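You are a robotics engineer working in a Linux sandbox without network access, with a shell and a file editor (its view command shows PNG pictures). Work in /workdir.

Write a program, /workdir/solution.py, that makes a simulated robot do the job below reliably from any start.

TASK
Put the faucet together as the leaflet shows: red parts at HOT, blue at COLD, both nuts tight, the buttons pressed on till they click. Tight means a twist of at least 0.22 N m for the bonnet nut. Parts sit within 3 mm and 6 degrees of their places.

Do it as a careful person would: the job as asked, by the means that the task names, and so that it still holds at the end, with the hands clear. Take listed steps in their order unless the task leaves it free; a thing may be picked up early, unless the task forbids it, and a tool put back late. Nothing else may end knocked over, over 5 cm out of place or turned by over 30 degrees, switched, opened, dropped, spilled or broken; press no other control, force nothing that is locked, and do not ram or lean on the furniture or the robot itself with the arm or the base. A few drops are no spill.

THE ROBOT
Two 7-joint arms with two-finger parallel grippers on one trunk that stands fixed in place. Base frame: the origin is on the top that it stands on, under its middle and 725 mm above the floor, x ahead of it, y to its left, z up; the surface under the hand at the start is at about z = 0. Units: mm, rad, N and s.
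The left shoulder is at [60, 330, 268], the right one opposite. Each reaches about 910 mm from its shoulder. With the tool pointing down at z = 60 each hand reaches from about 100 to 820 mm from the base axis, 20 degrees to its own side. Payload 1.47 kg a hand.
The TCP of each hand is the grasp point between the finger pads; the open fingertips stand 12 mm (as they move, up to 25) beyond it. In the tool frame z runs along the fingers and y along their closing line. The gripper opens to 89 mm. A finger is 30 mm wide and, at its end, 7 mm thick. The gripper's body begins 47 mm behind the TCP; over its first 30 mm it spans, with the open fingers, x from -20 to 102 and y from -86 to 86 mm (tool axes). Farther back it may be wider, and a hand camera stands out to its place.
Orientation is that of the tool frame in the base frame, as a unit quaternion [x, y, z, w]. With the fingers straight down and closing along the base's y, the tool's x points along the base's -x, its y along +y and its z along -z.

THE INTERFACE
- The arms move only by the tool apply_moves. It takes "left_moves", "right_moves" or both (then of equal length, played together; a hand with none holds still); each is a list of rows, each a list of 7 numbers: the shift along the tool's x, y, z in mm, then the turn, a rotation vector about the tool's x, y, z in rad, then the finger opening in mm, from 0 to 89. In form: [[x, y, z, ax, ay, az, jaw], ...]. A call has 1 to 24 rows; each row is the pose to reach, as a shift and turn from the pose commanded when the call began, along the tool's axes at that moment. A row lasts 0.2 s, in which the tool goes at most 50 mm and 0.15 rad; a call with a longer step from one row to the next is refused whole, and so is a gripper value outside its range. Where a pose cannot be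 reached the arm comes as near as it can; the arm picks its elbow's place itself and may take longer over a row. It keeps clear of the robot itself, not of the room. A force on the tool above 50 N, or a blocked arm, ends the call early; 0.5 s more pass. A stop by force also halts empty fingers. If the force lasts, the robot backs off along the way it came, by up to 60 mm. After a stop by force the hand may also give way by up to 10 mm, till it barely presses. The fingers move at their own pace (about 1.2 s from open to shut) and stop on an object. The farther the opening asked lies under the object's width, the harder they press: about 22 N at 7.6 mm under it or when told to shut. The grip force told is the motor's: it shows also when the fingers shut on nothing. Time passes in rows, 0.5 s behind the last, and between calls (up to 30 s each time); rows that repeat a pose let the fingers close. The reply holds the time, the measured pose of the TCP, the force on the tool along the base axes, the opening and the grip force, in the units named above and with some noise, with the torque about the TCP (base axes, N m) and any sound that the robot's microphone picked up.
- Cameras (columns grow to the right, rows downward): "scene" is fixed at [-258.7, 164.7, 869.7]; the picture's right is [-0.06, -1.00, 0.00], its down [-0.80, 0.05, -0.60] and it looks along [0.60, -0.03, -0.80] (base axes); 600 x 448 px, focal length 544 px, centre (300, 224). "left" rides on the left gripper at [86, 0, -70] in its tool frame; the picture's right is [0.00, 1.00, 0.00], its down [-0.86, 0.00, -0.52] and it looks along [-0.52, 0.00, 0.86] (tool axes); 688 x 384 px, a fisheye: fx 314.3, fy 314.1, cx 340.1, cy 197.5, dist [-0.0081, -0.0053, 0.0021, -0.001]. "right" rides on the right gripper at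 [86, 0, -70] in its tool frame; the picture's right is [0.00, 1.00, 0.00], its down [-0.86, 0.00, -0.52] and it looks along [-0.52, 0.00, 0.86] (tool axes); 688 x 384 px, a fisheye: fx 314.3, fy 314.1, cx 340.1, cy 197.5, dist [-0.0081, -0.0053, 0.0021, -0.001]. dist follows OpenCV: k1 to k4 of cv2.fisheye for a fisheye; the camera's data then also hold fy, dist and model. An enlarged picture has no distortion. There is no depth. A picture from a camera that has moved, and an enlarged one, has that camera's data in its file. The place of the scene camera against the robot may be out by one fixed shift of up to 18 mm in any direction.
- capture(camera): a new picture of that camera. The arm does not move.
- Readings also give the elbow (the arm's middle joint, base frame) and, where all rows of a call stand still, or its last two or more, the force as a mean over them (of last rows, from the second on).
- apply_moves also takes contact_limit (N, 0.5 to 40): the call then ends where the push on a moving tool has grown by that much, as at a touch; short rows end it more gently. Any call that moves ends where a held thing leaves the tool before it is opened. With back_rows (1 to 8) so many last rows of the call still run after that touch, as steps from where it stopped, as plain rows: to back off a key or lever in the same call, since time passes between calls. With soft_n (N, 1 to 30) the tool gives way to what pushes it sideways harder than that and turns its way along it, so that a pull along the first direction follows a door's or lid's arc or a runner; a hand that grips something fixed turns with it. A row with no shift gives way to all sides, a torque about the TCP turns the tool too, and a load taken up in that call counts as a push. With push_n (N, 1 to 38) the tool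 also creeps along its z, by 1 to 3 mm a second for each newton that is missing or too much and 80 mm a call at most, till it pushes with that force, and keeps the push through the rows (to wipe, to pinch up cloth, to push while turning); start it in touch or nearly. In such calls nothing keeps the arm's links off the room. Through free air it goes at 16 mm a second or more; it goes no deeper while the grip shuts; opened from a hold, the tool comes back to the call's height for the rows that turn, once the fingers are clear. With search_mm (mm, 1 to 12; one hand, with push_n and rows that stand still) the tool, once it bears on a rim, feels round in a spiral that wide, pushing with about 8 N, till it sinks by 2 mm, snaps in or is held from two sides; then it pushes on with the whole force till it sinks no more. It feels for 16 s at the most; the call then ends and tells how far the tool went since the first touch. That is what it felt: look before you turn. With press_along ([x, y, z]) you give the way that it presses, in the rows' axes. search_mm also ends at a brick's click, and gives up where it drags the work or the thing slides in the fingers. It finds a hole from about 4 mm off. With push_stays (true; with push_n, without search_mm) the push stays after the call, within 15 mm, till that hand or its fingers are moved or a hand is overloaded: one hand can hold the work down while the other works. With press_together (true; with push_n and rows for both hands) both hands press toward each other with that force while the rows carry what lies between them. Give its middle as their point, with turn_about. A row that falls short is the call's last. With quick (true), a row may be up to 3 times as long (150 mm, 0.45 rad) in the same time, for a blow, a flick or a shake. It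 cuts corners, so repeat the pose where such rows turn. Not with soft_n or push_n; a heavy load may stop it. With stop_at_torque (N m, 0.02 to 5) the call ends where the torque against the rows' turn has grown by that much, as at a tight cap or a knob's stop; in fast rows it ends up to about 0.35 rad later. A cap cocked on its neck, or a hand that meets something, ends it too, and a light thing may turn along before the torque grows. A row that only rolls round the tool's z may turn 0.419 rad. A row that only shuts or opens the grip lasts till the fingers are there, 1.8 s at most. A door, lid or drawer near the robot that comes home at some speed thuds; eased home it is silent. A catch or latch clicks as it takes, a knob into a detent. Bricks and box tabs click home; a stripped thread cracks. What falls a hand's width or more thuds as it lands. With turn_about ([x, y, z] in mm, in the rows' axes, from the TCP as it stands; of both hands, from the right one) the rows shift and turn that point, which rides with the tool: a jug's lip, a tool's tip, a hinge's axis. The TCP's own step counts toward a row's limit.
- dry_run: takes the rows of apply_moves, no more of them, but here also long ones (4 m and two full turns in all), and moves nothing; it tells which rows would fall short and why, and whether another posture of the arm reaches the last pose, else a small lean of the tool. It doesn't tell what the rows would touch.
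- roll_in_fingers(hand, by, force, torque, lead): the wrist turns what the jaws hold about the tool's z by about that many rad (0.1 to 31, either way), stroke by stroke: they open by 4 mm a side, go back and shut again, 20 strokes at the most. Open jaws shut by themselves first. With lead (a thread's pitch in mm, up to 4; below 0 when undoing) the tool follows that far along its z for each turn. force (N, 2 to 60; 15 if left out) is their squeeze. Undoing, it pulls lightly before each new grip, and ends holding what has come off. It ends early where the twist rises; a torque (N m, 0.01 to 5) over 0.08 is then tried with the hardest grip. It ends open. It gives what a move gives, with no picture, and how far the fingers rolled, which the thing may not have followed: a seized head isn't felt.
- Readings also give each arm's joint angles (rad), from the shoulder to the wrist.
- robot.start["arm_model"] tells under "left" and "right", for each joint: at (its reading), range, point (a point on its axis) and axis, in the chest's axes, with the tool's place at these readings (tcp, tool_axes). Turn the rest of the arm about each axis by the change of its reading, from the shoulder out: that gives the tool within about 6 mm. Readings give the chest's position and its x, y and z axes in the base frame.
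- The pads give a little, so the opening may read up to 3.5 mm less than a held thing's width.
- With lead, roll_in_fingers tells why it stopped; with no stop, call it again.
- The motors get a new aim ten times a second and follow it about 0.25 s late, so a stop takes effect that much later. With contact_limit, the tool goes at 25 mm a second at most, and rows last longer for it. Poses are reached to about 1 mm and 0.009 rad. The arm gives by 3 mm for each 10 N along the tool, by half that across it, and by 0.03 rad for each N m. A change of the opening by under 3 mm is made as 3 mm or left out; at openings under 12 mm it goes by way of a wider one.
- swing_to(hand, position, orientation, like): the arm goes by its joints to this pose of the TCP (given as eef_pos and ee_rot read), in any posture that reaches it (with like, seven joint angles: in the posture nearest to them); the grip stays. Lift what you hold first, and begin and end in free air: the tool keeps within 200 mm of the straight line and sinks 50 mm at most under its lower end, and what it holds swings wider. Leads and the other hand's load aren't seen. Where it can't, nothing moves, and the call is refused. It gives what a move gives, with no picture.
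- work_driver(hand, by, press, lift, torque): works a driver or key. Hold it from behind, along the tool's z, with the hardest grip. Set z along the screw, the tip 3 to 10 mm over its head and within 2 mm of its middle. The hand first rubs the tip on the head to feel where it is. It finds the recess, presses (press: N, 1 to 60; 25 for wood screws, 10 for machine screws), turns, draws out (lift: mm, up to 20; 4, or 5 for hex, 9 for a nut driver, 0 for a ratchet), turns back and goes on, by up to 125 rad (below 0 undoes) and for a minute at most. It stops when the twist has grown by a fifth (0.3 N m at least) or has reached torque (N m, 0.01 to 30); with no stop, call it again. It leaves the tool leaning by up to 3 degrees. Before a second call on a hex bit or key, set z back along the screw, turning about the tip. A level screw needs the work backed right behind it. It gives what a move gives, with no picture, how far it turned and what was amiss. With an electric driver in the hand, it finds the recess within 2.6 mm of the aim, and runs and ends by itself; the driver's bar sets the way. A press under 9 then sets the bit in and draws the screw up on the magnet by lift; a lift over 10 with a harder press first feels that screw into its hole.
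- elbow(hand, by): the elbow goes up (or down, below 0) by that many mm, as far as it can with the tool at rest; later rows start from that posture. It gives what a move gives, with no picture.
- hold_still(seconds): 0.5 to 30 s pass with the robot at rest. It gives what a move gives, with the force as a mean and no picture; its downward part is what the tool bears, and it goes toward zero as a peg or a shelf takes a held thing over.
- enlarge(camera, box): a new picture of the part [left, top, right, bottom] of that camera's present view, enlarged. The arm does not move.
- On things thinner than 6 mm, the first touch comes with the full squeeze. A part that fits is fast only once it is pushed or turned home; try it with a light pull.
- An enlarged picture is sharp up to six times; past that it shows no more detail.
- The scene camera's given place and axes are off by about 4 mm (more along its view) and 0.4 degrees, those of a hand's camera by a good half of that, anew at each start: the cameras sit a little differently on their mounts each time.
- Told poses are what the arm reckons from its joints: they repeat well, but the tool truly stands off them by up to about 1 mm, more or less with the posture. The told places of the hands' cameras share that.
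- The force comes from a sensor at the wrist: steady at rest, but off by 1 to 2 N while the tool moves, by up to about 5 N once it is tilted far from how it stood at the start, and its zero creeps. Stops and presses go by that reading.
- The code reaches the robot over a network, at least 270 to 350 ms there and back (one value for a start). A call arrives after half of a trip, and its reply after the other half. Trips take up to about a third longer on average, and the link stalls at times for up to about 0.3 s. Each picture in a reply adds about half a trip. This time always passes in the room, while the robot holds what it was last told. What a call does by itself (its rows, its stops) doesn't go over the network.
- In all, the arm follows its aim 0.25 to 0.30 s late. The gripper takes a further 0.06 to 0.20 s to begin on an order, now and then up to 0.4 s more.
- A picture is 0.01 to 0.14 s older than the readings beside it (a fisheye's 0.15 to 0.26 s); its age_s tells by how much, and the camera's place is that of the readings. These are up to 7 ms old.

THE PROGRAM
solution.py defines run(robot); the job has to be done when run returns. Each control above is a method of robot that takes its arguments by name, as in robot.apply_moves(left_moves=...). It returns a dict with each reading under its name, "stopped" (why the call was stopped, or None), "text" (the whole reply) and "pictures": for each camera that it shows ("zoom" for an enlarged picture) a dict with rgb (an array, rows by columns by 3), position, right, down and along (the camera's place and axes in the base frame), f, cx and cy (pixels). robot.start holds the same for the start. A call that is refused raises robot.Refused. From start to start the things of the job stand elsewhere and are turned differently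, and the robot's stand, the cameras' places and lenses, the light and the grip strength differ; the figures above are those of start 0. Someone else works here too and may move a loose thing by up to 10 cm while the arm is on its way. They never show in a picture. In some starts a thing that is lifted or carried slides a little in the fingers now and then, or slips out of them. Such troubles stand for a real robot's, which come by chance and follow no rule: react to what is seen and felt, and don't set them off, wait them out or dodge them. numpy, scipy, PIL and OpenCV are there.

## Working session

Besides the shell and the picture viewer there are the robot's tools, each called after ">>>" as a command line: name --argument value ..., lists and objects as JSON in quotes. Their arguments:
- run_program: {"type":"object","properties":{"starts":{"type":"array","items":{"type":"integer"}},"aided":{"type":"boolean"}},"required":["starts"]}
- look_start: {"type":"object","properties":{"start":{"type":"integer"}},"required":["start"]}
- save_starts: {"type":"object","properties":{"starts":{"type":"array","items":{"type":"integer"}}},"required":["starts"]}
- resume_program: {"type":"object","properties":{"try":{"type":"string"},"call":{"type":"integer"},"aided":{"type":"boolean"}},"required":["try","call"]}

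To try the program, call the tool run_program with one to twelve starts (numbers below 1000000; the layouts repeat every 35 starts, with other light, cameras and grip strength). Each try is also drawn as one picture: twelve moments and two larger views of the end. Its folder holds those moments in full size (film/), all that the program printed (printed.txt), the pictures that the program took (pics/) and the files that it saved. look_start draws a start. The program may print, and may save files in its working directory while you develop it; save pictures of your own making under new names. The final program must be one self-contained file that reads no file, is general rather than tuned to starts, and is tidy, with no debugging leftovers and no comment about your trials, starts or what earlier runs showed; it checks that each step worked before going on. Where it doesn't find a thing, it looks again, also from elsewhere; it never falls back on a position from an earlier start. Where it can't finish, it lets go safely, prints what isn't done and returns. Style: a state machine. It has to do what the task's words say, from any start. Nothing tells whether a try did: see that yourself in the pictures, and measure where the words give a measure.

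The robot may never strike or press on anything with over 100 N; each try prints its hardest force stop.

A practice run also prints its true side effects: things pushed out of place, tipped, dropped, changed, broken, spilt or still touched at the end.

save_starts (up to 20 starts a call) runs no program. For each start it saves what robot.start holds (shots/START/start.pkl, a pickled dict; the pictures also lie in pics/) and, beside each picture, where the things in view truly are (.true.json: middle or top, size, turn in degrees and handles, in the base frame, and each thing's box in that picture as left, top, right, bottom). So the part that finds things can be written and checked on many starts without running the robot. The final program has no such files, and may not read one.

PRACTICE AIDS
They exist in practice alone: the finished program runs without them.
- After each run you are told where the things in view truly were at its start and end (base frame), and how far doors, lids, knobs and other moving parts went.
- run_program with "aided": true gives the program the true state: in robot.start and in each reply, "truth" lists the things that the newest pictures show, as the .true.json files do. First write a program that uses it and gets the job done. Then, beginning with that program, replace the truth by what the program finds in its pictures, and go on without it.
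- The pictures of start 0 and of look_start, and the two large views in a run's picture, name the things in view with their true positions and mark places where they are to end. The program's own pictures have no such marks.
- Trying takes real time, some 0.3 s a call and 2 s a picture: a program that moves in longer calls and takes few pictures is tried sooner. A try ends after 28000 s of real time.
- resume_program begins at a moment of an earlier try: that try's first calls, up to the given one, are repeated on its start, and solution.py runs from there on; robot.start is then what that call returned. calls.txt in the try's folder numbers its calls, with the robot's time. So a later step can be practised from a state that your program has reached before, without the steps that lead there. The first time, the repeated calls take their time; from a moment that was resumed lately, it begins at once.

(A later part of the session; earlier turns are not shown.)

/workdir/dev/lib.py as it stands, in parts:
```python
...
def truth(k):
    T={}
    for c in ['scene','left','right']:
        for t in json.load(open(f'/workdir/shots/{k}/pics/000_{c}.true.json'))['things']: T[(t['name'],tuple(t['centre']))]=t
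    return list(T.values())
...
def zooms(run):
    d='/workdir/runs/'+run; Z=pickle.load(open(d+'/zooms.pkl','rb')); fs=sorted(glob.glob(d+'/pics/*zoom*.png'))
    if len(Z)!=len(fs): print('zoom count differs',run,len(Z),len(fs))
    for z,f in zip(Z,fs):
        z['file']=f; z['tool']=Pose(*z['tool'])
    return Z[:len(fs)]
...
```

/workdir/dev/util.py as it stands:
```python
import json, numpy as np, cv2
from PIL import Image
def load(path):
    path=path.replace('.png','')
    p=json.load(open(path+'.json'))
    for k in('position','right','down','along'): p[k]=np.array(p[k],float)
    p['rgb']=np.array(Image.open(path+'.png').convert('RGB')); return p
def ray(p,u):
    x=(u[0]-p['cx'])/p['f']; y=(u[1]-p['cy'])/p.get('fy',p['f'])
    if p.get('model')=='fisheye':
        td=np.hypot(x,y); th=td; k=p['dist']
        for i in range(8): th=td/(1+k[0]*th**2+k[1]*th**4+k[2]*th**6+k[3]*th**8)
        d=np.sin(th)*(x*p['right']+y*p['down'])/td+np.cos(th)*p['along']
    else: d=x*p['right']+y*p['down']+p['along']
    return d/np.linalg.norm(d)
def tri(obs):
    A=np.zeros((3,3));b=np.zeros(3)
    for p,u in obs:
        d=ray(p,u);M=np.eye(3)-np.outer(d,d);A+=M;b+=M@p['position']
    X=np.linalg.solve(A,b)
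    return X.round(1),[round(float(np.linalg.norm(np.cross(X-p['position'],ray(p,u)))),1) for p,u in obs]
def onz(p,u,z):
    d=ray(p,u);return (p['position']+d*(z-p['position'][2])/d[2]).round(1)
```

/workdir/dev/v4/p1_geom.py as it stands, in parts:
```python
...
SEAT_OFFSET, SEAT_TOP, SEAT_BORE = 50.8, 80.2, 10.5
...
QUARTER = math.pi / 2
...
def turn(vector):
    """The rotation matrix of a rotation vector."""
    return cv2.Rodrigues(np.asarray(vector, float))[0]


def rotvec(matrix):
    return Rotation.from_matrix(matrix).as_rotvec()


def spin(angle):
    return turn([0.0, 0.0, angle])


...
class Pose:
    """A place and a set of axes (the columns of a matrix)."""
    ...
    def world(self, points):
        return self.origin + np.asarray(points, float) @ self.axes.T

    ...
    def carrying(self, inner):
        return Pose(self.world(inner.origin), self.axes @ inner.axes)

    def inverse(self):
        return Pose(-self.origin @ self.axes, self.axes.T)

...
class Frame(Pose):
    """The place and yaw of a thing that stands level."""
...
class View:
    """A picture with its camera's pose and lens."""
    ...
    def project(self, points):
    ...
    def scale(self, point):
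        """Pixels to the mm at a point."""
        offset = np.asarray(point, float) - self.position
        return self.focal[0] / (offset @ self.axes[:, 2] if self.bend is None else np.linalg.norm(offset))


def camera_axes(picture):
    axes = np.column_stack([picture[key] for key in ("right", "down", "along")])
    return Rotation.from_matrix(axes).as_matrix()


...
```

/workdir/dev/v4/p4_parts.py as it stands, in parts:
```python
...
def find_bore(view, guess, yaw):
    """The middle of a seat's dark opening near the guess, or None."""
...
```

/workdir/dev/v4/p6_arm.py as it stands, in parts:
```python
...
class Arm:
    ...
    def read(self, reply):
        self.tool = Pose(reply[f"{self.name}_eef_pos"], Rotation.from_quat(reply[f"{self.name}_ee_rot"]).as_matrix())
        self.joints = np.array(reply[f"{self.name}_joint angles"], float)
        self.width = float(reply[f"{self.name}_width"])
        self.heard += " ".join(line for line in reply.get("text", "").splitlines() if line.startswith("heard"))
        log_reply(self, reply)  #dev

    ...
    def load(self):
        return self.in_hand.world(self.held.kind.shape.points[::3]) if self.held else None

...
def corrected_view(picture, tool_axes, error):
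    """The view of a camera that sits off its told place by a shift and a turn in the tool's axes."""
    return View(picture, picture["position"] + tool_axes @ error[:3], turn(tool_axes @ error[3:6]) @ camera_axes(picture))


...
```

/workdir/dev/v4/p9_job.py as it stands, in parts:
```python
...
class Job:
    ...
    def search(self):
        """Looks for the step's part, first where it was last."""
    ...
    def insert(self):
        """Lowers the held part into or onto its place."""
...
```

```bash
cd /workdir/runs/015_start5; grep -n -m1 "STATE pick" log.txt; sed -n '/STATE pick/,$p' log.txt | head -90 | cut -c1-220
```

```text
135:  80.4 STATE pick red cartridge at HOT
  80.4 STATE pick red cartridge at HOT
  80.4 move right [ 374.63 -121.39  190.  ] 22.00 {}
  83.3    -> [ 374.7 -121.1  189.9] yaw 168.4 w 22.10 f [0.1, 0.1, 0.3] Tz 0.01 q3 -0.05  ["right joints allow a turn about the tool's z of: [6.109, -0.698]"]
  83.3 swing right [ 374.7 -121.1  240. ] [168.41   0.23]
  84.6    -> [ 374.6 -121.1  240.8] yaw 168.4 w 22.10 f [-0.1, 0.2, 0.4] Tz 0.00 q3 0.00  
  84.6 swing right [ 240.01 -176.5   136.  ] [167.5   0. ]
  86.3    -> [ 239.7 -176.   135.5] yaw 167.9 w 22.10 f [0.2, 0.2, -0.3] Tz 0.01 q3 -0.01  
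  86.3 zoom 31 right [ 240.01 -176.5    34.5 ]
  86.3 locate red cartridge [[ 244.3 -171.3   34.5] tilt 0 yaw 78.9 sup 0.97 fill 0.73 alone 1.00]
  86.3 move right [ 244.29 -171.33   70.  ] 22.00 {'contact_limit': 6}
  91.6    -> [ 244.3 -170.8   69.7] yaw 168.6 w 22.10 f [-0.1, 0.1, 0.2] Tz 0.01 q3 -0.02  ["right joints allow a turn about the tool's z of: [4.538, -1.571]"]
  91.6 move right [ 244.29 -171.33   70.  ] 0 {}
  93.3    -> [ 244.2 -170.9   69.6] yaw 168.6 w 8.10 f [0.0, 0.2, -0.2] Tz 0.01 q3 -0.02  ["right joints allow a turn about the tool's z of: [4.538, -1.571]"]
  93.3 zoom 32 right [ 244.27 -171.06   34.4 ]
  93.3 gripped 0.83 [0.18 0.35 0.  ]
  93.3 move right [ 244.29 -171.33  136.  ] 0 {}
  95.7    -> [ 244.4 -171.3  136.3] yaw 168.6 w 8.10 f [0.2, 0.4, -0.4] Tz 0.00 q3 -0.02  ["right joints allow a turn about the tool's z of: [6.283, -1.745]"]
  95.7 STATE insert red cartridge at HOT
  95.7 swing right [338.87 -83.72 219.7 ] [44.92  0.09]
  99.3    -> [339.  -83.8 219.9] yaw 44.9 w 8.10 f [0.2, -0.1, -0.1] Tz 0.00 q3 0.01  
  99.3 zoom 33 right [339.3  -84.09 184.7 ]
  99.3 steady 0.73 [ 0.39 -0.12 -0.  ]
  99.3    option 0.80 [[339.5 -83.7 184.7] tilt 0 yaw -45.1 sup 0.73 fill 0.75 alone 0.95] [ 0.39 -0.12 -0.  ]
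  99.3    option 0.90 [[339.1 -84.2 183.8] tilt 1 yaw -45.1 sup 0.86 fill 0.77 alone 0.95] [ 0.   -0.09  0.93]
  99.3    option 0.90 [[339.1 -84.2 183.8] tilt 1 yaw -45.1 sup 0.86 fill 0.77 alone 0.95] [ 0.   -0.09  0.94]
  99.3    option 0.63 [[336.7 -86.  179.6] tilt 7 yaw -45.1 sup 0.61 fill 0.79 alone 0.86] [ 0.01 -0.52  5.29]
  99.3    option 0.90 [[339.1 -84.2 183.8] tilt 1 yaw -45.1 sup 0.86 fill 0.77 alone 0.95] [ 0.   -0.09  0.93]
  99.3    option 0.68 [[336.4 -86.4 177.7] tilt 8 yaw -45.1 sup 0.66 fill 0.80 alone 0.85] [ 0.   -0.42  7.29]
  99.3    option 0.70 [[337.7 -85.8 182.8] tilt 5 yaw -45.1 sup 0.68 fill 0.75 alone 0.95] [-0.    0.09  2.03]
  99.3    option 0.80 [[337.8 -85.5 181.3] tilt 1 yaw -45.1 sup 0.87 fill 0.81 alone 0.95] [-2.71 -0.02  3.42]
  99.3    option 0.60 [[335.6 -87.8 176.3] tilt 9 yaw -45.1 sup 0.70 fill 0.78 alone 0.97] [-9.19 -0.01  8.68]
  99.3    option 0.68 [[335.7 -87.6 176.4] tilt 2 yaw -45.1 sup 0.75 fill 0.82 alone 0.89] [-5.9  -0.08  8.35]
  99.3    option 0.57 [[332.5 -90.8 172.5] tilt 6 yaw -45.1 sup 0.66 fill 0.77 alone 0.94] [-12.39  -0.1   12.4 ]
  99.3 TRUTH expected [339.11 -84.15 183.77] yaw -45.1 [('red cartridge', [339.0, -84.0, 184.0], -45.0, 0)]
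  99.3 carried [ 0.   -0.09  0.93] [ 0.   -0.39 -0.  ]
  99.3 move right [338.88 -83.83 170.83] 0 {}
 103.1    -> [338.7 -83.8 170.2] yaw 45.0 w 8.10 f [-0.1, 0.1, -0.5] Tz 0.01 q3 0.01  ["right joints allow a turn about the tool's z of: [4.014, -3.142]"]
 103.1 move right [338.88 -83.83 121.83] 0 {'contact_limit': 4}
 106.6    -> [338.8 -84.1 142.7] yaw 45.0 w 8.10 f [-0.2, -0.2, 0.3] Tz 0.01 q3 0.01 stopped in row 13 (right hand): the force on the tool changed by as much as was asked; the commanded pose now lies on the row's line, a
 106.6 excess 15.87
 106.6 move right [338.8 -84.1 142.7] 0 {'push_n': 8, 'search_mm': 4}
 113.8    -> [338.4 -86.  126.1] yaw 45.9 w 8.10 f [-0.1, 0.4, 0.7] Tz 0.00 q3 0.01 stopped in row 3 (right hand): it sank and bears again, or is held from two sides; the commanded pose is now the measured one ["right jo
 113.8 excess after search -0.71
 113.8 move right [338.4 -86.  126.1] 0 {'contact_limit': 6}
 114.9    -> [338.3 -85.4 126.1] yaw 45.0 w 8.10 f [0.0, 2.1, -0.4] Tz 0.00 q3 0.02  ["right joints allow a turn about the tool's z of: [3.142, -3.142]"]
 114.9 STATE check red cartridge at HOT
 114.9 move right [338.4 -86.  126.1] 22.00 {}
 116.3    -> [338.8 -86.3 126.2] yaw 45.0 w 22.10 f [0.1, 0.3, -0.2] Tz 0.00 q3 0.02  ["right joints allow a turn about the tool's z of: [3.142, -3.142]"]
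 116.3 move right [338.4  -86.   210.33] 22.00 {}
 118.0    -> [338.3 -85.9 211.3] yaw 45.0 w 22.10 f [0.3, 0.1, 0.4] Tz 0.00 q3 0.02  ["right joints allow a turn about the tool's z of: [3.316, -3.142]"]
 118.0 TRUTH expected [339.18 -83.9   90.7 ] yaw -45.1 [('red cartridge', [339.0, -85.0, 91.0], -45.0, 0)]
 118.0 move right [338.4  -86.   210.33] 0 {}
 120.2    -> [338.6 -86.1 210.5] yaw 45.0 w 0.00 f [-0.2, 0.1, 0.3] Tz 0.00 q3 0.02  ["right joints allow a turn about the tool's z of: [3.316, -3.142]"]
 120.2 move right [339.18 -83.9  209.5 ] 0 {}
 121.3    -> [339.5 -84.3 210. ] yaw 44.9 w 0.00 f [0.1, 0.3, -0.1] Tz 0.00 q3 0.02  ["right joints allow a turn about the tool's z of: [3.316, -3.142]"]
 121.3 move right [339.18 -83.9  145.5 ] 0 {'contact_limit': 3}
 125.6    -> [339.7 -83.8 149.6] yaw 44.9 w 0.00 f [-0.2, -0.2, 0.4] Tz 0.00 q3 0.03 stopped in row 17 (right hand): the force on the tool changed by as much as was asked; the commanded pose now lies on the row's line, a
 125.6 check red cartridge felt 0.10
 125.6 move right [339.7  -83.8  212.37] 0 {}
 127.1    -> [338.9 -84.5 212.1] yaw 44.9 w 0.00 f [0.2, 0.0, 0.0] Tz 0.00 q3 0.04  ["right joints allow a turn about the tool's z of: [3.316, -3.142]"]
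 127.1 STATE choose blue cartridge at COLD
 127.1 grasp ('left', 'blue cartridge', array([ 210.22, -221.72,   70.  ]), array([-36.69,   0.  ]), 0, 31.2, 15.0, 29)
 127.1 STATE pick blue cartridge at COLD
 127.1 move left [331.79 203.01 420.  ] 22.00 {}
 129.2    -> [332.  203.2 419.8] yaw -25.0 w 22.10 f [0.2, 0.3, -0.5] Tz -0.01 q3 0.01  ["left joints allow a turn about the tool's z of: [4.538, -4.538]"]
 129.2 swing right [ 422.42 -161.15  480.  ] [25.  0.]
 131.5    -> [ 422.2 -161.   479.7] yaw 25.0 w 0.00 f [0.0, 0.3, 0.1] Tz 0.00 q3 -0.07  
 131.5 swing left [274.39 149.82 300.  ] [-20.97   0.  ]
 133.2    -> [274.4 149.7 299.7] yaw -21.0 w 22.10 f [0.5, -0.2, 0.0] Tz -0.01 q3 0.02  
 133.2 swing left [ 210.22 -221.72  136.  ] [-36.69   0.  ]
 136.3    -> [ 210.6 -221.5  136.1] yaw -36.6 w 22.10 f [0.0, 0.1, -0.5] Tz -0.01 q3 0.03  
 136.3 zoom 34 left [ 210.22 -221.72   34.5 ]
 136.3 locate blue cartridge [[ 213.8 -217.4   34.5] tilt 0 yaw 49.1 sup 0.99 fill 0.75 alone 1.00]
 136.3 move left [ 213.82 -217.44   70.  ] 22.00 {'contact_limit': 6}
 142.3    -> [ 213.5 -218.    70. ] yaw -41.0 w 22.10 f [0.1, 0.3, -0.4] Tz -0.01 q3 0.04  ["left joints allow a turn about the tool's z of: [4.189, -2.967]"]
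 142.3 move left [ 213.82 -217.44   70.  ] 0 {}
 143.9    -> [ 213.6 -217.9   69.7] yaw -41.0 w 8.10 f [0.1, 0.2, -0.5] Tz -0.01 q3 0.04  ["left joints allow a turn about the tool's z of: [4.189, -2.967]"]
 143.9 zoom 35 left [ 213.56 -217.75   34.2 ]
 143.9 gripped 0.85 [-0.24  0.3  -0.  ]
 143.9 move left [ 213.82 -217.44  136.  ] 0 {}
 146.4    -> [ 214.  -217.2  136. ] yaw -41.0 w 8.10 f [-0.1, 0.4, -0.5] Tz -0.01 q3 0.05  ["left joints allow a turn about the tool's z of: [4.189, -2.618]"]
 146.4 STATE insert blue cartridge at COLD
 146.4 swing right [ 319.71 -480.2   420.  ] [-30.   0.]
 149.5    -> [ 319.8 -480.2  419.7] yaw -29.9 w 0.00 f [0.2, 0.1, -0.2] Tz 0.01 q3 -0.01  
 149.5 swing left [ 244.59 -177.63  300.  ] [266.27   0.  ]
 151.7    -> [ 244.4 -177.1  300.2] yaw 266.2 w 8.10 f [0.3, -0.2, -0.9] Tz -0.02 q3 0.10  
 151.7 swing left [ 410.47 -157.82  220.  ] [224.95   0.07]
 153.9    -> [ 411.2 -157.5  219.5] yaw 224.9 w 8.10 f [0.4, 0.6, -1.1] Tz -0.01 q3 0.05  
 153.9 zoom 36 left [ 411.33 -157.13  184.  ]
 153.9 steady 0.98 [-0.15 -0.79 -0.  ]
```

```bash
cd /workdir/dev; cat > t_cal2.py <<'E'
from lib import *
import re
NOM=np.array([86.,0,-70])
for d in sorted(glob.glob('/workdir/runs/015_start*')):
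    run=d.split('/')[-1]; Z=zooms(run); L=open(d+'/log.txt').read()
    m=re.search(r'survey \[\s*([-\d.]+)\s+([-\d.]+).*?\] ([-\d.]+)',L); F=Frame([float(m[1]),float(m[2]),0],math.radians(float(m[3])))
    for arm in('left','right'):
        S=[z for z in Z if z['arm']==arm and abs(z['point'][2]-SEAT_TOP)<.01 and not z['held']][:6]
        out=[]
        pics=[load(z['file']) for z in S]
        pix=[]
        for z,p in zip(S,pics):
            v=View(p)
            for side in(1,-1):
                b=find_bore(v,F.world([0,side*SEAT_OFFSET,SEAT_TOP]),F.yaw)
                if b is not None: pix.append((z,p,side,v.project(b)))
        for mode in('cam','tool'):
            sight=[]
            for z,p,side,u in pix:
                q=dict(p)
                if mode=='tool': q['position']=z['tool'].world(NOM)
                sight.append((q,z['tool'].axes,side,u))
            def misses(values):
                frame = Frame([*values[6:8], 0.0], values[8]); found=[]
                for picture, tool_axes, side, pixel in sight:
                    view, seat = corrected_view(picture, tool_axes, values), frame.world([0, side * SEAT_OFFSET, SEAT_TOP])
                    found.extend((view.project(seat) - pixel) / view.scale(seat) / 0.2)
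                return np.concatenate([found, values[:3] / 2.5, values[3:6] / 0.005])
            fit = least_squares(misses, [0] * 6 + [*F.origin[:2], F.yaw], loss="soft_l1",x_scale=[1] * 3 + [0.005] * 3 + [1, 1, 0.01])
            out.append('%s rms %.2f F %s %.2f m %s'%(mode,.2*np.sqrt(np.mean(fit.fun[:-6]**2)),fit.x[6:8],np.degrees(fit.x[8]),fit.x[:3].round(1)))
        print(run[4:],arm[0],len(pix),' | '.join(out))
E
OMP_NUM_THREADS=1 timeout 500 python3 t_cal2.py | cut -c1-200
```

```text
start10 l 9 cam rms 0.20 F [ 410.72 -154.47] 225.03 m [-2.3  0.9  2.8] | tool rms 0.28 F [ 410.33 -155.4 ] 224.90 m [-2.5 -0.2  1.9]
start10 r 8 cam rms 0.14 F [ 410.   -155.64] 224.76 m [-1.8  1.7  1.1] | tool rms 0.10 F [ 410.05 -155.58] 224.77 m [-2.9  1.5 -0.5]
start12 l 8 cam rms 0.22 F [400.41  28.84] 270.17 m [-1.2  0.6 -0.4] | tool rms 0.21 F [399.84  29.72] 270.13 m [-0.8 -0.  -0.8]
start12 r 8 cam rms 0.06 F [400.03  29.52] 269.78 m [ 1.6 -1.7 -0.9] | tool rms 0.11 F [399.73  29.58] 269.80 m [ 0.5 -1.5 -2.7]
start13 l 7 cam rms 0.03 F [376.09  50.51] 134.96 m [-0.7  0.8  0.8] | tool rms 0.10 F [375.    49.75] 135.00 m [-1.8  0.8 -0.6]
start13 r 7 cam rms 0.22 F [374.26  50.03] 135.17 m [-1.2 -1.7  3.2] | tool rms 0.16 F [374.33  49.66] 135.24 m [-2.2 -1.2  1.8]
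start14 l 8 cam rms 0.29 F [ 445.96 -121.02] 225.05 m [0.  1.3 1.1] | tool rms 0.28 F [ 445.26 -119.87] 224.95 m [-0.7  0.2 -0.1]
start14 r 7 cam rms 0.07 F [ 445.   -119.72] 225.15 m [-2.5 -0.3  2.3] | tool rms 0.14 F [ 444.67 -119.53] 225.15 m [-4.5  0.1 -0.3]
start15 l 8 cam rms 0.24 F [445.94 120.23] 135.31 m [-4.8 -0.9  3.5] | tool rms 0.25 F [445.33 121.07] 135.25 m [-4.5 -1.9  3.1]
start15 r 8 cam rms 0.28 F [445.58 120.44] 134.93 m [-1.6 -2.  -2.6] | tool rms 0.23 F [445.33 120.34] 134.98 m [-1.7 -1.5 -3.7]
start16 l 8 cam rms 0.07 F [ 374.75 -189.78] 224.96 m [ 2.4  1.  -0.8] | tool rms 0.15 F [ 374.78 -191.18] 224.83 m [ 2.8 -0.3 -0.9]
start16 r 8 cam rms 0.10 F [ 374.29 -190.92] 224.77 m [ 1.8  0.8 -3.1] | tool rms 0.15 F [ 374.37 -190.92] 224.80 m [ 1.2  0.8 -4.5]
start18 l 7 cam rms 0.08 F [374.34 120.3 ] 135.20 m [-0.1  0.9  1.2] | tool rms 0.07 F [375.45 119.94] 135.27 m [-0.5  1.6  0.4]
start18 r 8 cam rms 0.27 F [375.41 118.83] 134.95 m [ 0.2  0.1 -2. ] | tool rms 0.34 F [375.5  118.95] 134.96 m [ 0.   0.3 -3.1]
start19 l 8 cam rms 0.09 F [375.4   49.82] 135.00 m [-1.7 -1.8  1.6] | tool rms 0.07 F [375.02  49.14] 134.96 m [-1.6 -2.5  1.2]
start19 r 9 cam rms 0.19 F [376.44  49.31] 134.68 m [-6.9 -0.3  5.7] | tool rms 0.17 F [376.57  49.33] 134.66 m [-9.5 -0.8  3.5]
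start3 l 8 cam rms 0.21 F [ 446.74 -119.5 ] 224.85 m [-1.7 -1.1  3.4] | tool rms 0.27 F [ 445.85 -119.32] 224.83 m [-1.8 -1.8  2.7]
start3 r 7 cam rms 0.07 F [ 445.99 -120.01] 225.01 m [-6.1  1.   3.8] | tool rms 0.07 F [ 445.8  -120.01] 225.05 m [-6.5  1.7  2.9]
start5 l 7 cam rms 0.09 F [ 374.63 -121.39] 224.95 m [-3.8  0.8  1.1] | tool rms 0.07 F [ 374.27 -120.45] 224.92 m [-3.5  0.5  0.6]
start5 r 8 cam rms 0.09 F [ 375.05 -119.87] 224.92 m [ 1.9 -1.2  3.1] | tool rms 0.16 F [ 374.85 -119.86] 224.99 m [ 1.3 -0.2  1.6]
start6 l 8 cam rms 0.11 F [ 338.26 -156.01] 225.14 m [ 2.9 -0.1 -1.3] | tool rms 0.10 F [ 338.95 -155.65] 225.12 m [ 1.8 -0.7 -2.4]
start6 r 10 cam rms 0.31 F [ 339.18 -155.63] 224.86 m [-4.9  1.2  2. ] | tool rms 0.28 F [ 339.14 -155.37] 224.89 m [-6.2  1.8  0.4]
start8 l 7 cam rms 0.11 F [446.64 120.06] 134.81 m [-3.5  0.9  3.6] | tool rms 0.08 F [445.64 119.62] 134.86 m [-4.8  0.7  2.4]
start8 r 8 cam rms 0.30 F [445.88 120.48] 134.95 m [ 1.4 -2.3 -2.3] | tool rms 0.24 F [445.76 120.33] 135.05 m [ 0.8 -1.7 -3.9]
```

```bash
cd /workdir/runs/015_start5; ls | head -20; cat printed.txt | tail -30 | cut -c1-400; ls pics | head -8
```

```text
calls.txt
film
film.png
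log.txt
pics
printed.txt
solution.py
zooms.pkl
Setback: the handle left the fingers.
The faucet is put together.
000_left.json
000_left.png
000_right.json
000_right.png
000_scene.json
000_scene.png
004_left.json
004_left.png
```

```bash
cd /workdir/dev; cat > t_mis.py <<'E'
from lib import *
for run in sys.argv[1:]:
  Z=zooms(run)
  for arm in('left','right'):
    R=[];D=[];last=None
    for z in Z:
        if z['arm']!=arm or (last is not None and np.allclose(last,z['tool'].origin)): continue
        last=z['tool'].origin
        p=load(z['file']); m=z['tool'].inverse().carrying(Pose(p['position'],camera_axes(p)))
        R.append(rotvec(m.axes@turn([0,-math.radians(31.2),0]).dot(spin(QUARTER)).T)*1000); D.append(np.array(p['position'])-z['tool'].world([86,0,-70]))
    R=np.array(R);D=np.array(D)
    print(run,arm,len(R),'rot mean',R.mean(0),'sd',R.std(0),'| base offset mean',D.mean(0),'sd',D.std(0))
E
timeout 200 python3 t_mis.py 015_start5 015_start3 015_start8 015_start10 015_start16| cut -c1-200; sed -n 1,12p /workdir/runs/015_start5/calls.txt | cut -c1-200
```

```text
015_start5 left 8 rot mean [-0.15  0.86  0.08] sd [2.05 1.88 0.95] | base offset mean [ 0.53 -1.    0.62] sd [0.43 0.28 0.2 ]
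015_start5 right 35 rot mean [0.74 1.24 1.46] sd [1.28 1.97 1.94] | base offset mean [ 0.11 -0.01  1.25] sd [0.34 0.3  0.36]
015_start3 left 6 rot mean [-0.91  1.62 -0.79] sd [1.18 1.01 1.07] | base offset mean [ 1.08 -0.16  0.71] sd [0.42 0.51 0.16]
015_start3 right 42 rot mean [0.11 1.16 0.39] sd [0.8  1.04 1.51] | base offset mean [0.03 0.12 1.05] sd [0.34 0.33 0.32]
015_start8 left 37 rot mean [-0.11  1.66 -0.25] sd [1.13 1.45 1.63] | base offset mean [0.87 0.62 0.73] sd [0.38 0.49 0.27]
015_start8 right 5 rot mean [0.61 1.02 0.77] sd [1.35 1.16 1.03] | base offset mean [0.31 0.28 1.29] sd [0.37 0.37 0.23]
015_start10 left 12 rot mean [0.14 1.65 1.26] sd [1.32 1.28 1.44] | base offset mean [0.36 1.19 0.72] sd [0.36 0.43 0.22]
015_start10 right 30 rot mean [-0.07  1.82  1.91] sd [1.11 1.26 1.53] | base offset mean [-0.29  0.16  1.1 ] sd [0.33 0.3  0.27]
015_start16 left 5 rot mean [-0.19  2.02  0.14] sd [1.18 2.16 0.95] | base offset mean [0.25 1.24 0.65] sd [0.62 0.56 0.3 ]
015_start16 right 40 rot mean [-0.24  1.33  0.82] sd [1.3  1.27 1.07] | base offset mean [-0.32  0.13  1.22] sd [0.34 0.31 0.22]
1 1.7 s swing_to
2 8.7 s swing_to
3 9.0 s capture
4 9.6 s capture
5 13.7 s enlarge
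6 15.2 s enlarge
7 16.7 s enlarge
8 18.5 s enlarge
9 20.0 s enlarge
10 20.7 s enlarge
11 21.4 s enlarge
12 22.5 s enlarge
```

```bash
cd /workdir/runs; for d in 015_*; do echo -n "$d: "; grep "^ *[0-9.]* check " $d/log.txt | awk '{printf "%s%s ", substr($(NF-2),1,1), $NF}'; echo; done; for d in 015_*; do echo -n "$d: "; grep "^ *[0-9.]* excess" $d/log.txt | awk '{printf "%s%s ", ($3=="after")?">":"", $NF}'; echo; done
```

```text
015_start10: c-0.20 c-0.40 n0.07 n0.17 h-0.43 h-0.21 b-0.10 b-0.30 r-0.50 
015_start12: c-0.50 c0.30 n-0.44 n-0.68 h-0.81 h-0.63 b-0.60 b-0.00 r0.40 
015_start13: c-0.20 c-0.30 n-0.14 n0.26 h-0.21 h-0.21 b-0.20 b-0.00 r-0.10 
015_start14: c-0.40 c-0.30 n-0.03 n-0.17 h-0.60 h-0.32 b-0.30 b-0.20 r0.10 
015_start15: c-0.90 c-0.80 n-0.73 n-0.23 h-0.71 h-0.43 b-0.50 b-0.90 r-0.70 
015_start16: c-0.40 c3.70 c-0.40 n-0.23 n-0.43 h-0.42 h-0.51 b-0.50 b-0.50 r-0.20 
015_start18: c0.60 c0.20 n0.47 n0.27 h0.18 h-0.53 b-0.50 b-0.60 r0.50 
015_start19: c-0.40 c0.20 n-0.04 n0.06 h-0.43 h-0.31 b-0.30 b-0.10 r0.30 
015_start3: c1.20 c1.20 n1.16 n1.96 n5.85 n1.36 h1.07 h0.89 b0.90 b1.00 r1.40 
015_start5: c0.10 c0.20 n-0.13 n0.07 h-0.21 h-0.23 b-0.30 b-0.30 r0.30 
015_start6: c-0.20 c4.00 c-0.30 n0.06 n-0.14 h-0.31 h-0.63 b-0.10 b-0.50 r0.10 
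015_start8: c-0.10 c0.00 n0.16 n-0.14 h-0.13 h-0.12 b-0.00 b-0.00 r0.10 
015_start10: 22.70 >-0.30 17.20 >0.74 0.00 -0.00 26.21 >-0.20 0.30 3.00 >-1.30 0.20 0.62 
015_start12: 0.10 -1.15 0.10 -0.29 0.40 27.36 >0.46 0.40 1.89 >-1.10 -0.20 
015_start13: -0.10 16.17 >-1.31 -0.20 -0.10 0.10 0.30 2.80 >-1.10 0.30 -0.10 
015_start14: -0.30 21.17 >-0.42 -0.20 -0.00 0.39 0.00 -0.10 0.10 0.10 
015_start15: 0.70 21.41 >-2.27 -0.71 -0.40 0.00 25.20 >-1.21 0.30 2.90 >-1.20 0.40 
015_start16: -0.00 4.50 >4.41 -0.50 -0.30 -0.01 27.70 >0.09 0.20 0.30 0.50 -0.20 
015_start18: 20.08 >-2.13 -0.20 -0.10 2.70 >-4.19 0.20 0.00 0.20 2.20 >-1.20 -0.10 
015_start19: -0.30 0.39 -0.00 -0.01 0.40 0.20 0.30 0.30 0.10 
015_start3: 22.40 >0.97 22.50 >-0.20 1.00 5.30 >1.60 4.05 >-2.95 26.50 >0.20 0.10 2.90 >-0.08 2.80 >-0.90 -0.10 
015_start5: 15.87 >-0.71 -0.20 -0.30 0.10 27.00 >-0.01 27.31 >0.31 0.50 2.20 >-1.10 -0.40 
015_start6: 0.20 2.15 >2.58 0.30 -0.00 0.20 0.20 -0.66 0.10 0.40 -0.10 
015_start8: 21.35 >0.17 16.51 >-0.38 2.50 >-0.50 3.20 >-0.40 26.49 >-0.10 0.10 0.70 -0.10 1.44 
```

```bash
cd /workdir/dev; cat > /tmp/z.py <<'E'
import sys; sys.path.insert(0,'/workdir/dev')
from lib import *
for k in range(20):
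    T=truth(k); s=pickle.load(open(f'/workdir/shots/{k}/start.pkl','rb'))
    print(k,s['chest position'],s['chest axes'][2] ,sorted((t['name'][-6:],t['centre'][2]) for t in T if any(n in t['name'] for n in('cartr','nut','handle','button','rod'))))
E
timeout 100 python3 /tmp/z.py | cut -c1-260
```

```text
0 [0.1, 0.0, 268.0] [0.0, 0.0, 1.0] [('button', 6.0), ('button', 6.0), ('et nut', 7.0), ('et nut', 7.0), ('handle', 12.0), ('handle', 12.0), ('tridge', 12.0), ('tridge', 34.0), ('up rod', 45.0)]
1 [0.2, 0.1, 268.1] [0.0, 0.0, 1.0] [('button', 6.0), ('button', 6.0), ('et nut', 7.0), ('et nut', 7.0), ('handle', 12.0), ('handle', 12.0), ('tridge', 34.0), ('tridge', 34.0), ('up rod', 45.0)]
2 [0.0, 0.0, 268.0] [0.0, 0.0, 1.0] [('button', 6.0), ('button', 6.0), ('et nut', 7.0), ('et nut', 7.0), ('handle', 12.0), ('handle', 12.0), ('tridge', 34.0), ('tridge', 34.0), ('up rod', 45.0)]
3 [0.1, -0.0, 268.0] [0.0, 0.0, 1.0] [('button', 6.0), ('button', 6.0), ('et nut', 7.0), ('et nut', 7.0), ('handle', 12.0), ('handle', 12.0), ('tridge', 34.0), ('tridge', 34.0), ('up rod', 45.0)]
4 [0.0, -0.2, 267.9] [0.0, 0.0, 1.0] [('button', 6.0), ('button', 6.0), ('et nut', 7.0), ('et nut', 7.0), ('handle', 12.0), ('handle', 12.0), ('tridge', 34.0), ('tridge', 34.0), ('up rod', 45.0)]
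5 [-0.1, -0.2, 268.1] [0.0, 0.0, 1.0] [('button', 6.0), ('button', 6.0), ('et nut', 7.0), ('et nut', 7.0), ('handle', 12.0), ('handle', 12.0), ('tridge', 34.0), ('tridge', 34.0), ('up rod', 45.0)]
6 [-0.1, 0.1, 268.0] [0.0, 0.0, 1.0] [('button', 6.0), ('button', 6.0), ('et nut', 7.0), ('et nut', 7.0), ('handle', 12.0), ('handle', 12.0), ('tridge', 34.0), ('tridge', 34.0), ('up rod', 45.0)]
7 [0.0, -0.1, 268.1] [0.0, 0.0, 1.0] [('button', 6.0), ('button', 6.0), ('et nut', 7.0), ('et nut', 7.0), ('handle', 12.0), ('handle', 12.0), ('tridge', 34.0), ('tridge', 34.0), ('up rod', 45.0)]
8 [-0.1, 0.0, 268.0] [0.0, 0.0, 1.0] [('button', 6.0), ('button', 6.0), ('et nut', 7.0), ('et nut', 7.0), ('handle', 12.0), ('handle', 12.0), ('tridge', 34.0), ('tridge', 34.0), ('up rod', 45.0)]
9 [-0.0, -0.0, 267.9] [0.0, 0.0, 1.0] [('button', 6.0), ('button', 6.0), ('et nut', 7.0), ('et nut', 7.0), ('handle', 12.0), ('handle', 12.0), ('tridge', 34.0), ('tridge', 34.0), ('up rod', 45.0)]
10 [0.1, -0.1, 268.0] [0.0, 0.0, 1.0] [('button', 6.0), ('button', 6.0), ('et nut', 7.0), ('et nut', 7.0), ('handle', 12.0), ('handle', 12.0), ('tridge', 34.0), ('tridge', 34.0), ('up rod', 45.0)]
11 [-0.1, -0.0, 268.0] [0.0, 0.0, 1.0] [('button', 6.0), ('button', 6.0), ('et nut', 7.0), ('et nut', 7.0), ('handle', 12.0), ('handle', 12.0), ('tridge', 34.0), ('tridge', 34.0), ('up rod', 45.0)]
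12 [-0.0, -0.2, 267.9] [0.0, 0.0, 1.0] [('button', 6.0), ('button', 6.0), ('et nut', 7.0), ('et nut', 7.0), ('handle', 12.0), ('handle', 12.0), ('tridge', 34.0), ('tridge', 34.0), ('up rod', 45.0)]
13 [0.1, -0.1, 268.0] [0.0, 0.0, 1.0] [('button', 6.0), ('button', 6.0), ('et nut', 7.0), ('et nut', 7.0), ('handle', 12.0), ('handle', 12.0), ('tridge', 34.0), ('tridge', 34.0), ('up rod', 45.0)]
14 [-0.0, -0.0, 267.9] [0.0, 0.0, 1.0] [('button', 6.0), ('button', 6.0), ('et nut', 7.0), ('et nut', 7.0), ('handle', 12.0), ('handle', 12.0), ('tridge', 34.0), ('tridge', 34.0), ('up rod', 45.0)]
15 [-0.1, 0.0, 268.1] [0.0, 0.0, 1.0] [('button', 6.0), ('button', 6.0), ('et nut', 7.0), ('et nut', 7.0), ('handle', 12.0), ('handle', 12.0), ('tridge', 34.0), ('tridge', 34.0), ('up rod', 45.0)]
16 [-0.1, 0.1, 268.0] [0.0, 0.0, 1.0] [('button', 6.0), ('button', 6.0), ('et nut', 7.0), ('et nut', 7.0), ('handle', 12.0), ('handle', 12.0), ('tridge', 34.0), ('tridge', 34.0), ('up rod', 45.0)]
17 [0.2, 0.0, 268.0] [0.0, 0.0, 1.0] [('button', 6.0), ('button', 6.0), ('et nut', 7.0), ('et nut', 7.0), ('handle', 12.0), ('handle', 12.0), ('tridge', 34.0), ('tridge', 34.0), ('up rod', 45.0)]
18 [-0.0, 0.0, 267.9] [0.0, 0.0, 1.0] [('button', 6.0), ('button', 6.0), ('et nut', 7.0), ('et nut', 7.0), ('handle', 12.0), ('handle', 12.0), ('tridge', 34.0), ('tridge', 34.0), ('up rod', 45.0)]
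19 [-0.0, 0.0, 268.1] [0.0, 0.0, 1.0] [('button', 6.0), ('button', 6.0), ('et nut', 7.0), ('et nut', 7.0), ('handle', 12.0), ('handle', 12.0), ('tridge', 34.0), ('tridge', 34.0), ('up rod', 45.0)]
```

```bash
cd /workdir/runs; grep -h "turned" 015_*/log.txt | sed 's/the twist at the wrist rose to the torque asked for/TW/' | cut -c1-200 | head -40; awk '/excess 5.30/{f=1} f{print; n++} n>40{exit}' 015_start3/log.txt | sed 's/\["right joints.*//' | cut -c1-230
```

```text
 274.8 turned None | ['fingers rolled: 16.93']
 300.3 turned TW | ['fingers rolled: 1.972']
 420.4 turned None | ['fingers rolled: 17.279']
 445.6 turned TW | ['fingers rolled: 1.885']
 258.8 turned None | ['fingers rolled: 17.453']
 284.2 turned TW | ['fingers rolled: 1.484']
 392.4 turned None | ['fingers rolled: 17.802']
 420.0 turned TW | ['fingers rolled: 2.81']
 268.0 turned TW | ['fingers rolled: 18.85']
 417.7 turned None | ['fingers rolled: 18.326']
 441.3 turned TW | ['fingers rolled: 0.698']
 230.9 turned None | ['fingers rolled: 16.93']
 256.3 turned TW | ['fingers rolled: 2.321']
 360.8 turned None | ['fingers rolled: 17.279']
 406.7 turned TW | ['fingers rolled: 1.92']
 283.7 turned None | ['fingers rolled: 19.792']
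 305.4 turned TW | ['fingers rolled: 0.017']
 419.4 turned None | ['fingers rolled: 19.024']
 441.7 turned TW | ['fingers rolled: 0.157']
 324.3 turned None | ['fingers rolled: 17.802']
 349.0 turned TW | ['fingers rolled: 1.082']
 454.1 turned None | ['fingers rolled: 17.279']
 479.7 turned TW | ['fingers rolled: 1.501']
 247.4 turned None | ['fingers rolled: 16.406']
 274.0 turned TW | ['fingers rolled: 2.304']
 417.3 turned TW | ['fingers rolled: 18.989']
 252.8 turned TW | ['fingers rolled: 18.85']
 385.9 turned None | ['fingers rolled: 16.93']
 411.4 turned TW | ['fingers rolled: 1.902']
 287.3 turned None | ['fingers rolled: 16.93']
 312.6 turned TW | ['fingers rolled: 2.304']
 450.8 turned TW | ['fingers rolled: 15.987']
 536.0 turned None | ['fingers rolled: -16.232']
 616.1 turned it has come off its thread and is still held | ['fingers rolled: -7.871']
 721.9 turned None | ['fingers rolled: 17.279']
 746.8 turned TW | ['fingers rolled: 1.484']
 269.9 turned None | ['fingers rolled: 16.93']
 295.1 turned TW | ['fingers rolled: 1.92']
 397.4 turned None | ['fingers rolled: 17.104']
 423.0 turned TW | ['fingers rolled: 1.902']
 350.7 excess 5.30
 350.7 move right [ 482.6 -156.4  108.6] 0 {'push_n': 8, 'search_mm': 4}
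 368.1    -> [ 480.9 -156.3  104.9] yaw -44.4 w 37.60 f [5.5, 4.4, 6.2] Tz 0.02 q3 0.09  
 368.1 excess after search 1.60
 368.1 move right [ 480.9 -156.3  104.9] 0 {'contact_limit': 6}
 369.1    -> [ 481.2 -156.2  104.9] yaw -45.0 w 37.60 f [5.8, 4.2, 5.3] Tz 0.02 q3 0.09  
 369.1 STATE tighten nut at COLD
 369.1 move right [ 480.9 -156.3  104.9] 0 {'push_n': 4}
 370.4    -> [ 481.2 -156.2  105. ] yaw -45.0 w 37.60 f [6.7, 4.9, 3.3] Tz 0.01 q3 0.09  
 370.4 move right [ 481.2 -156.2  105. ] 48.60 {}
 372.2    -> [ 481.3 -156.2  104.9] yaw -45.0 w 48.00 f [0.5, -0.2, 0.0] Tz 0.01 q3 0.09  
 372.2 move right [ 481.91 -155.94  103.02] 48.60 {'contact_limit': 6}
 373.2    -> [ 477.9 -158.8   99.4] yaw -45.0 w 48.00 f [0.2, -0.2, -0.1] Tz 0.02 q3 0.09  
 450.8    -> [ 482.1 -156.5   95.7] yaw -27.4 w 57.30 f [0.5, -0.3, 0.3] Tz 0.00 q3 0.12 the twist at the wrist rose to the torque asked for ['fingers rolled: 15.987', 'strokes: 8']
 450.8 turned the twist at the wrist rose to the torque asked for | ['fingers rolled: 15.987']
 450.8 STATE check nut at COLD
 450.8 move right [ 482.1  -156.5   168.49] 57.30 {}
 452.4    -> [ 482.3 -156.   168.5] yaw -27.4 w 57.30 f [0.4, 0.0, -0.1] Tz -0.01 q3 0.12  
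 452.4 TRUTH expected [ 481.91 -155.94   79.75] yaw -45.0 [('blue cartridge', [482.0, -156.0, 91.0], 135.0, 0), ('bonnet nut', [482.0, -156.0, 80.0], 152.0, 0)]
 452.4 move right [ 482.1  -156.5   168.49] 27 {}
 454.5    -> [ 482.3 -156.   168.2] yaw -27.4 w 27.20 f [0.6, 0.0, -0.4] Tz 0.00 q3 0.12  
 454.5 move right [ 481.91 -155.94  171.64] 27 {}
 455.5    -> [ 481.8 -155.2  172.1] yaw -27.4 w 27.20 f [0.6, 0.3, 0.4] Tz 0.00 q3 0.12  
 455.5 move right [ 481.91 -155.94  107.64] 27 {'contact_limit': 3}
 459.6    -> [ 481.9 -155.8  113.6] yaw -27.4 w 26.90 f [0.2, -0.6, 0.7] Tz 0.01 q3 0.12 stopped in row 16 (right hand): the force on the tool changed by as much as was asked; the commanded pose now lies on the row's line, as far 
 459.6 check nut felt 1.96
 459.6 move right [ 481.9  -155.8   212.82] 27 {}
 461.2    -> [ 481.4 -156.2  212.6] yaw -27.4 w 27.20 f [0.3, -0.1, 0.4] Tz 0.01 q3 0.12  
 461.2 STATE loosen nut at COLD
 461.2 move right [ 481.9  -155.8   212.82] 49.60 {}
 462.8    -> [ 481.7 -156.1  212.6] yaw -27.4 w 49.30 f [0.4, 0.1, 0.1] Tz 0.00 q3 0.12  
 462.8 move right [ 481.91 -155.94   99.06] 49.60 {'contact_limit': 6}
 468.3    -> [ 482.  -156.1   98.9] yaw -27.4 w 49.30 f [0.3, 0.1, 0.2] Tz 0.00 q3 0.12  
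 536.0    -> [ 482.2 -156.5  103.3] yaw 183.1 w 57.30 f [0.5, -0.2, -0.4] Tz -0.01 q3 0.43  ['fingers rolled: -16.232', 'strokes: 6']
 536.0 turned None | ['fingers rolled: -16.232']
 536.0 move right [ 482.2 -156.5  103.3] 68.30 {}
 537.5    -> [ 482.2 -156.4  103.3] yaw 183.1 w 68.00 f [0.3, -0.2, -0.1] Tz -0.01 q3 0.43  
 537.5 SETBACK the nut at COLD didn't get tight
 537.5 STATE recover nut at COLD
 537.5 move right [ 482.2  -156.5   118.93] 68.30 {}
 538.5    -> [ 482.1 -156.3  118.3] yaw 183.2 w 68.00 f [0.2, -0.3, 0.0] Tz -0.01 q3 0.43  
```

```bash
cd /workdir/runs; for s in 13 12; do echo == $s; grep -n "letter red" 015_start$s/log.txt | cut -c1-200;  awk '/STATE pick red button/{f=1} /STATE choose blue button/{f=0} f' 015_start$s/log.txt | sed 's/\["\(right\|left\) joints.*//' | grep -v option | cut -c1-210; done
```

```text
== 13
17:   3.7 letter red 0.91 61.00
570: 577.9 letter red 0.91 61.00
 573.1 STATE pick red button at HOT
 573.1 move right [338.6   14.3  213.05] 29.68 {}
 574.7    -> [337.5  13.2 212.7] yaw 45.2 w 29.50 f [0.0, 0.3, -0.1] Tz -0.01 q3 0.08  
 574.7 swing right [273.82 -71.63 240.  ] [16.  0.]
 576.3    -> [273.9 -71.7 240.6] yaw 15.9 w 29.50 f [-0.1, 0.3, 0.0] Tz -0.02 q3 0.03  
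 576.3 swing right [273.82 -71.63  93.08] [16.  0.]
 577.9    -> [273.8 -71.7  93.3] yaw 15.9 w 29.50 f [0.2, 0.4, 0.0] Tz -0.01 q3 0.06  
 577.9 zoom 57 right [273.82 -71.63   6.15]
 577.9 locate red button [[273.7 -70.7   6.2] tilt 0 yaw 61.0 sup 1.00 fill 0.89 alone 1.00]
 577.9 letter red 0.91 61.00
 577.9 move right [273.66 -70.75  27.08] 29.68 {'contact_limit': 6}
 582.5    -> [274.1 -71.   27.6] yaw 15.9 w 29.50 f [0.1, 0.2, 0.1] Tz -0.02 q3 0.07  
 582.5 move right [273.66 -70.75  27.08] 0 {}
 584.1    -> [274.  -71.   27.6] yaw 15.9 w 18.80 f [0.1, 0.2, 0.2] Tz -0.02 q3 0.07  
 584.1 zoom 58 right [273.67 -71.13   6.15]
 584.1 gripped 0.97 [-0.05 -0.1   0.  ]
 584.1 move right [273.66 -70.75  93.08] 0 {}
 586.4    -> [273.4 -70.5  93.4] yaw 15.9 w 18.80 f [0.1, 0.3, -0.1] Tz -0.03 q3 0.08  
 586.4 STATE insert red button at HOT
 586.4 swing right [273.4 -70.5 183.4] [15.87  0.16]
 587.8    -> [273.  -70.7 183.9] yaw 15.9 w 18.80 f [0.4, 0.3, 0.0] Tz -0.02 q3 -0.02  
 587.8 swing right [410.13  86.43 177.6 ] [90.01  0.13]
 590.3    -> [410.1  87.1 177.4] yaw 90.0 w 18.80 f [-0.3, 0.3, 0.1] Tz -0.02 q3 0.02  
 590.3 zoom 59 right [410.09  86.72 155.95]
 590.3 steady 1.00 [-0.59  0.56 -0.  ]
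 590.3 TRUTH expected [410.65  86.12 155.95] yaw 135.1 [('red cartridge', [411.0, 85.0, 91.0], -135.0, 0), ('cross handle', [411.0, 85.0, 108.0], -45.0, 0), ('bonnet nut', [411.0, 85.0, 79.0], -49.0, 0), ('red 
 590.3 carried [-0.59  0.56 -0.  ] [0. 0. 0.]
 590.3 move right [409.57  87.02 172.6 ] 0 {}
 592.2    -> [409.5  86.9 173.1] yaw 89.8 w 18.80 f [0.2, 0.3, 0.1] Tz -0.01 q3 0.02  
 592.2 move right [409.57  87.02 143.4 ] 0 {'contact_limit': 4}
 595.6    -> [409.7  86.7 151.2] yaw 89.8 w 18.80 f [-0.2, 0.0, 0.4] Tz -0.01 q3 0.02 stopped in row 13 (right hand): the force on the tool changed by as much as was asked; the commanded pose now lies on the ro
 595.6 excess 2.80
 595.6 move right [409.7  86.7 151.2] 0 {'push_n': 8, 'search_mm': 4}
 599.9    -> [410.7  85.6 147.3] yaw 89.8 w 18.80 f [0.4, 0.6, 0.5] Tz -0.02 q3 0.03 stopped in row 3 (right hand): it sank and bears again, or is held from two sides; the commanded pose is now the measured one
 599.9 excess after search -1.10
 599.9 move right [410.7  85.6 147.3] 0 {'contact_limit': 6}
 600.9    -> [410.7  85.8 147.3] yaw 89.8 w 18.80 f [0.1, 0.1, 0.2] Tz 0.00 q3 0.03  
 600.9 STATE click red button at HOT
 600.9 heard heard: snap
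 600.9 STATE check red button at HOT
 600.9 move right [410.7  85.6 147.3] 29.80 {}
 602.3    -> [410.7  85.8 147.3] yaw 89.8 w 30.00 f [0.2, 0.3, 0.0] Tz -0.01 q3 0.03  
 602.3 move right [410.7   85.6  216.93] 29.80 {}
 603.9    -> [410.5  85.6 217.2] yaw 89.8 w 30.00 f [0.2, 0.3, -0.2] Tz -0.02 q3 0.04  
 603.9 TRUTH expected [410.03  86.02 126.15] yaw 135.1 [('red cartridge', [411.0, 85.0, 91.0], -135.0, 0), ('cross handle', [411.0, 85.0, 108.0], -45.0, 0), ('bonnet nut', [411.0, 85.0, 79.0], -49.0, 0), ('red 
 603.9 move right [410.7   85.6  216.93] 0 {}
 605.9    -> [410.5  85.8 216.8] yaw 89.8 w 0.00 f [0.1, 0.2, -0.1] Tz -0.02 q3 0.04  
 605.9 move right [410.03  86.02 216.6 ] 0 {}
 606.9    -> [410.5  85.8 216.8] yaw 89.8 w 0.00 f [0.1, 0.2, 0.0] Tz -0.02 q3 0.04  
 606.9 move right [410.03  86.02 152.6 ] 0 {'contact_limit': 3}
 611.1    -> [409.9  85.8 156.4] yaw 89.8 w 0.00 f [0.1, 0.3, 0.9] Tz -0.03 q3 0.04 stopped in row 17 (right hand): the force on the tool changed by as much as was asked; the commanded pose now lies on the row'
 611.1 check red button felt -0.20
 611.1 move right [409.9   85.8  212.34] 0 {}
 612.6    -> [409.6  86.2 212.4] yaw 89.8 w 0.00 f [-0.1, 0.4, -0.1] Tz -0.03 q3 0.05  
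== 12
17:   3.9 letter red 0.91 73.00
485: 536.2 letter red 0.92 73.00
 533.0 STATE pick red button at HOT
 533.0 move right [450.9   29.2  213.12] 29.68 {}
 534.4    -> [450.7  29.  213. ] yaw -0.7 w 29.60 f [-0.1, -0.1, -0.1] Tz 0.03 q3 0.05  
 534.4 swing right [576.22  55.48  93.08] [28.  0.]
 536.2    -> [576.4  55.1  93.2] yaw 28.0 w 29.60 f [-0.1, -0.3, -0.4] Tz 0.02 q3 0.01  
 536.2 zoom 44 right [576.22  55.48   6.15]
 536.2 locate red button [[576.3  56.    6.1] tilt 0 yaw 73.0 sup 1.00 fill 0.90 alone 1.00]
 536.2 letter red 0.92 73.00
 536.2 move right [576.29  56.02  27.08] 29.68 {'contact_limit': 6}
 540.8    -> [576.5  55.8  27.5] yaw 27.9 w 29.60 f [-0.3, -0.3, -0.2] Tz 0.03 q3 0.01  
 540.8 move right [576.29  56.02  27.08] 0 {}
 542.5    -> [576.5  55.8  27.7] yaw 27.9 w 18.80 f [-0.2, -0.3, 0.0] Tz 0.02 q3 0.01  
 542.5 zoom 45 right [576.44  55.72   6.35]
 542.5 gripped 1.00 [ 0.6 -0.2 -0. ]
 542.5 move right [576.29  56.02  93.08] 0 {}
 545.0    -> [576.   55.4  93.4] yaw 27.9 w 18.80 f [-0.7, -0.2, -0.3] Tz 0.02 q3 0.02  
 545.0 STATE insert red button at HOT
 545.0 swing right [349.   29.2 240. ] [44.65  0.03]
 547.1    -> [348.7  29.1 240.4] yaw 44.8 w 18.80 f [0.0, -0.3, -0.1] Tz 0.02 q3 0.05  
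 547.1 swing right [349.   29.2 177.5] [44.65  0.03]
 548.3    -> [348.9  28.9 178.1] yaw 44.8 w 18.80 f [-0.6, -0.5, 0.0] Tz 0.02 q3 0.06  
 548.3 zoom 46 right [349.13  29.41 156.75]
 548.3 steady 1.00 [0.44 0.16 0.  ]
 548.3 TRUTH expected [349.55  29.6  156.75] yaw 89.9 [('red cartridge', [349.0, 30.0, 91.0], 0.0, 0), ('cross handle', [350.0, 30.0, 108.0], 1.0, 0), ('bonnet nut', [349.0, 30.0, 79.0], 2.0, 0), ('red index bu
 548.3 carried [0.44 0.16 0.  ] [0. 0. 0.]
 548.3 move right [348.58  29.01 172.5 ] 0 {}
 550.4    -> [349.2  29.5 172.7] yaw 44.8 w 18.80 f [-0.4, -0.3, -0.1] Tz 0.03 q3 0.06  
 550.4 move right [348.58  29.01 143.3 ] 0 {'contact_limit': 4}
 554.4    -> [349.2  29.3 148.7] yaw 44.8 w 18.80 f [-0.2, 0.1, 0.5] Tz 0.02 q3 0.06 stopped in row 16 (right hand): the force on the tool changed by as much as was asked; the commanded pose now lies on the row
 554.4 excess 0.40
 554.4 STATE click red button at HOT
 554.4 move right [349.2  29.3 148.7] 0 {'push_n': 9}
 556.0    -> [349.5  29.8 147.3] yaw 44.7 w 18.80 f [-2.9, -3.2, 9.4] Tz 0.02 q3 0.06  
 556.0 heard heard: snap
 556.0 STATE check red button at HOT
 556.0 move right [349.5  29.8 147.3] 29.80 {}
 557.7    -> [349.5  29.8 147.3] yaw 44.7 w 30.00 f [-0.4, -0.3, 0.3] Tz 0.02 q3 0.06  
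 557.7 move right [349.5   29.8  216.94] 29.80 {}
 559.2    -> [348.2  29.4 212.1] yaw 44.7 w 30.00 f [-0.6, -0.3, -0.4] Tz 0.02 q3 0.07  
 559.2 TRUTH expected [349.22  29.7  126.15] yaw 89.8 [('red cartridge', [349.0, 30.0, 91.0], 0.0, 0), ('cross handle', [350.0, 30.0, 108.0], 1.0, 0), ('bonnet nut', [349.0, 30.0, 79.0], 2.0, 0), ('red index bu
 559.2 move right [348.2  29.4 212.1] 0 {}
 561.2    -> [348.7  29.4 212.2] yaw 44.7 w 0.00 f [-0.3, -0.2, 0.0] Tz 0.03 q3 0.07  
 561.2 move right [349.22  29.7  216.6 ] 0 {}
 562.3    -> [350.2  29.2 216.8] yaw 44.7 w 0.00 f [-0.3, -0.1, -0.1] Tz 0.03 q3 0.07  
 562.3 move right [349.22  29.7  152.6 ] 0 {'contact_limit': 3}
 566.7    -> [349.4  28.9 156. ] yaw 44.7 w 0.00 f [-0.2, -0.2, 0.1] Tz 0.03 q3 0.07 stopped in row 17 (right hand): the force on the tool changed by as much as was asked; the commanded pose now lies on the row
 566.7 check red button felt -0.60
 566.7 move right [349.4  28.9 212.3] 0 {}
 568.2    -> [349.9  29.  212.4] yaw 44.7 w 0.00 f [-0.5, -0.1, -0.3] Tz 0.02 q3 0.08  
```

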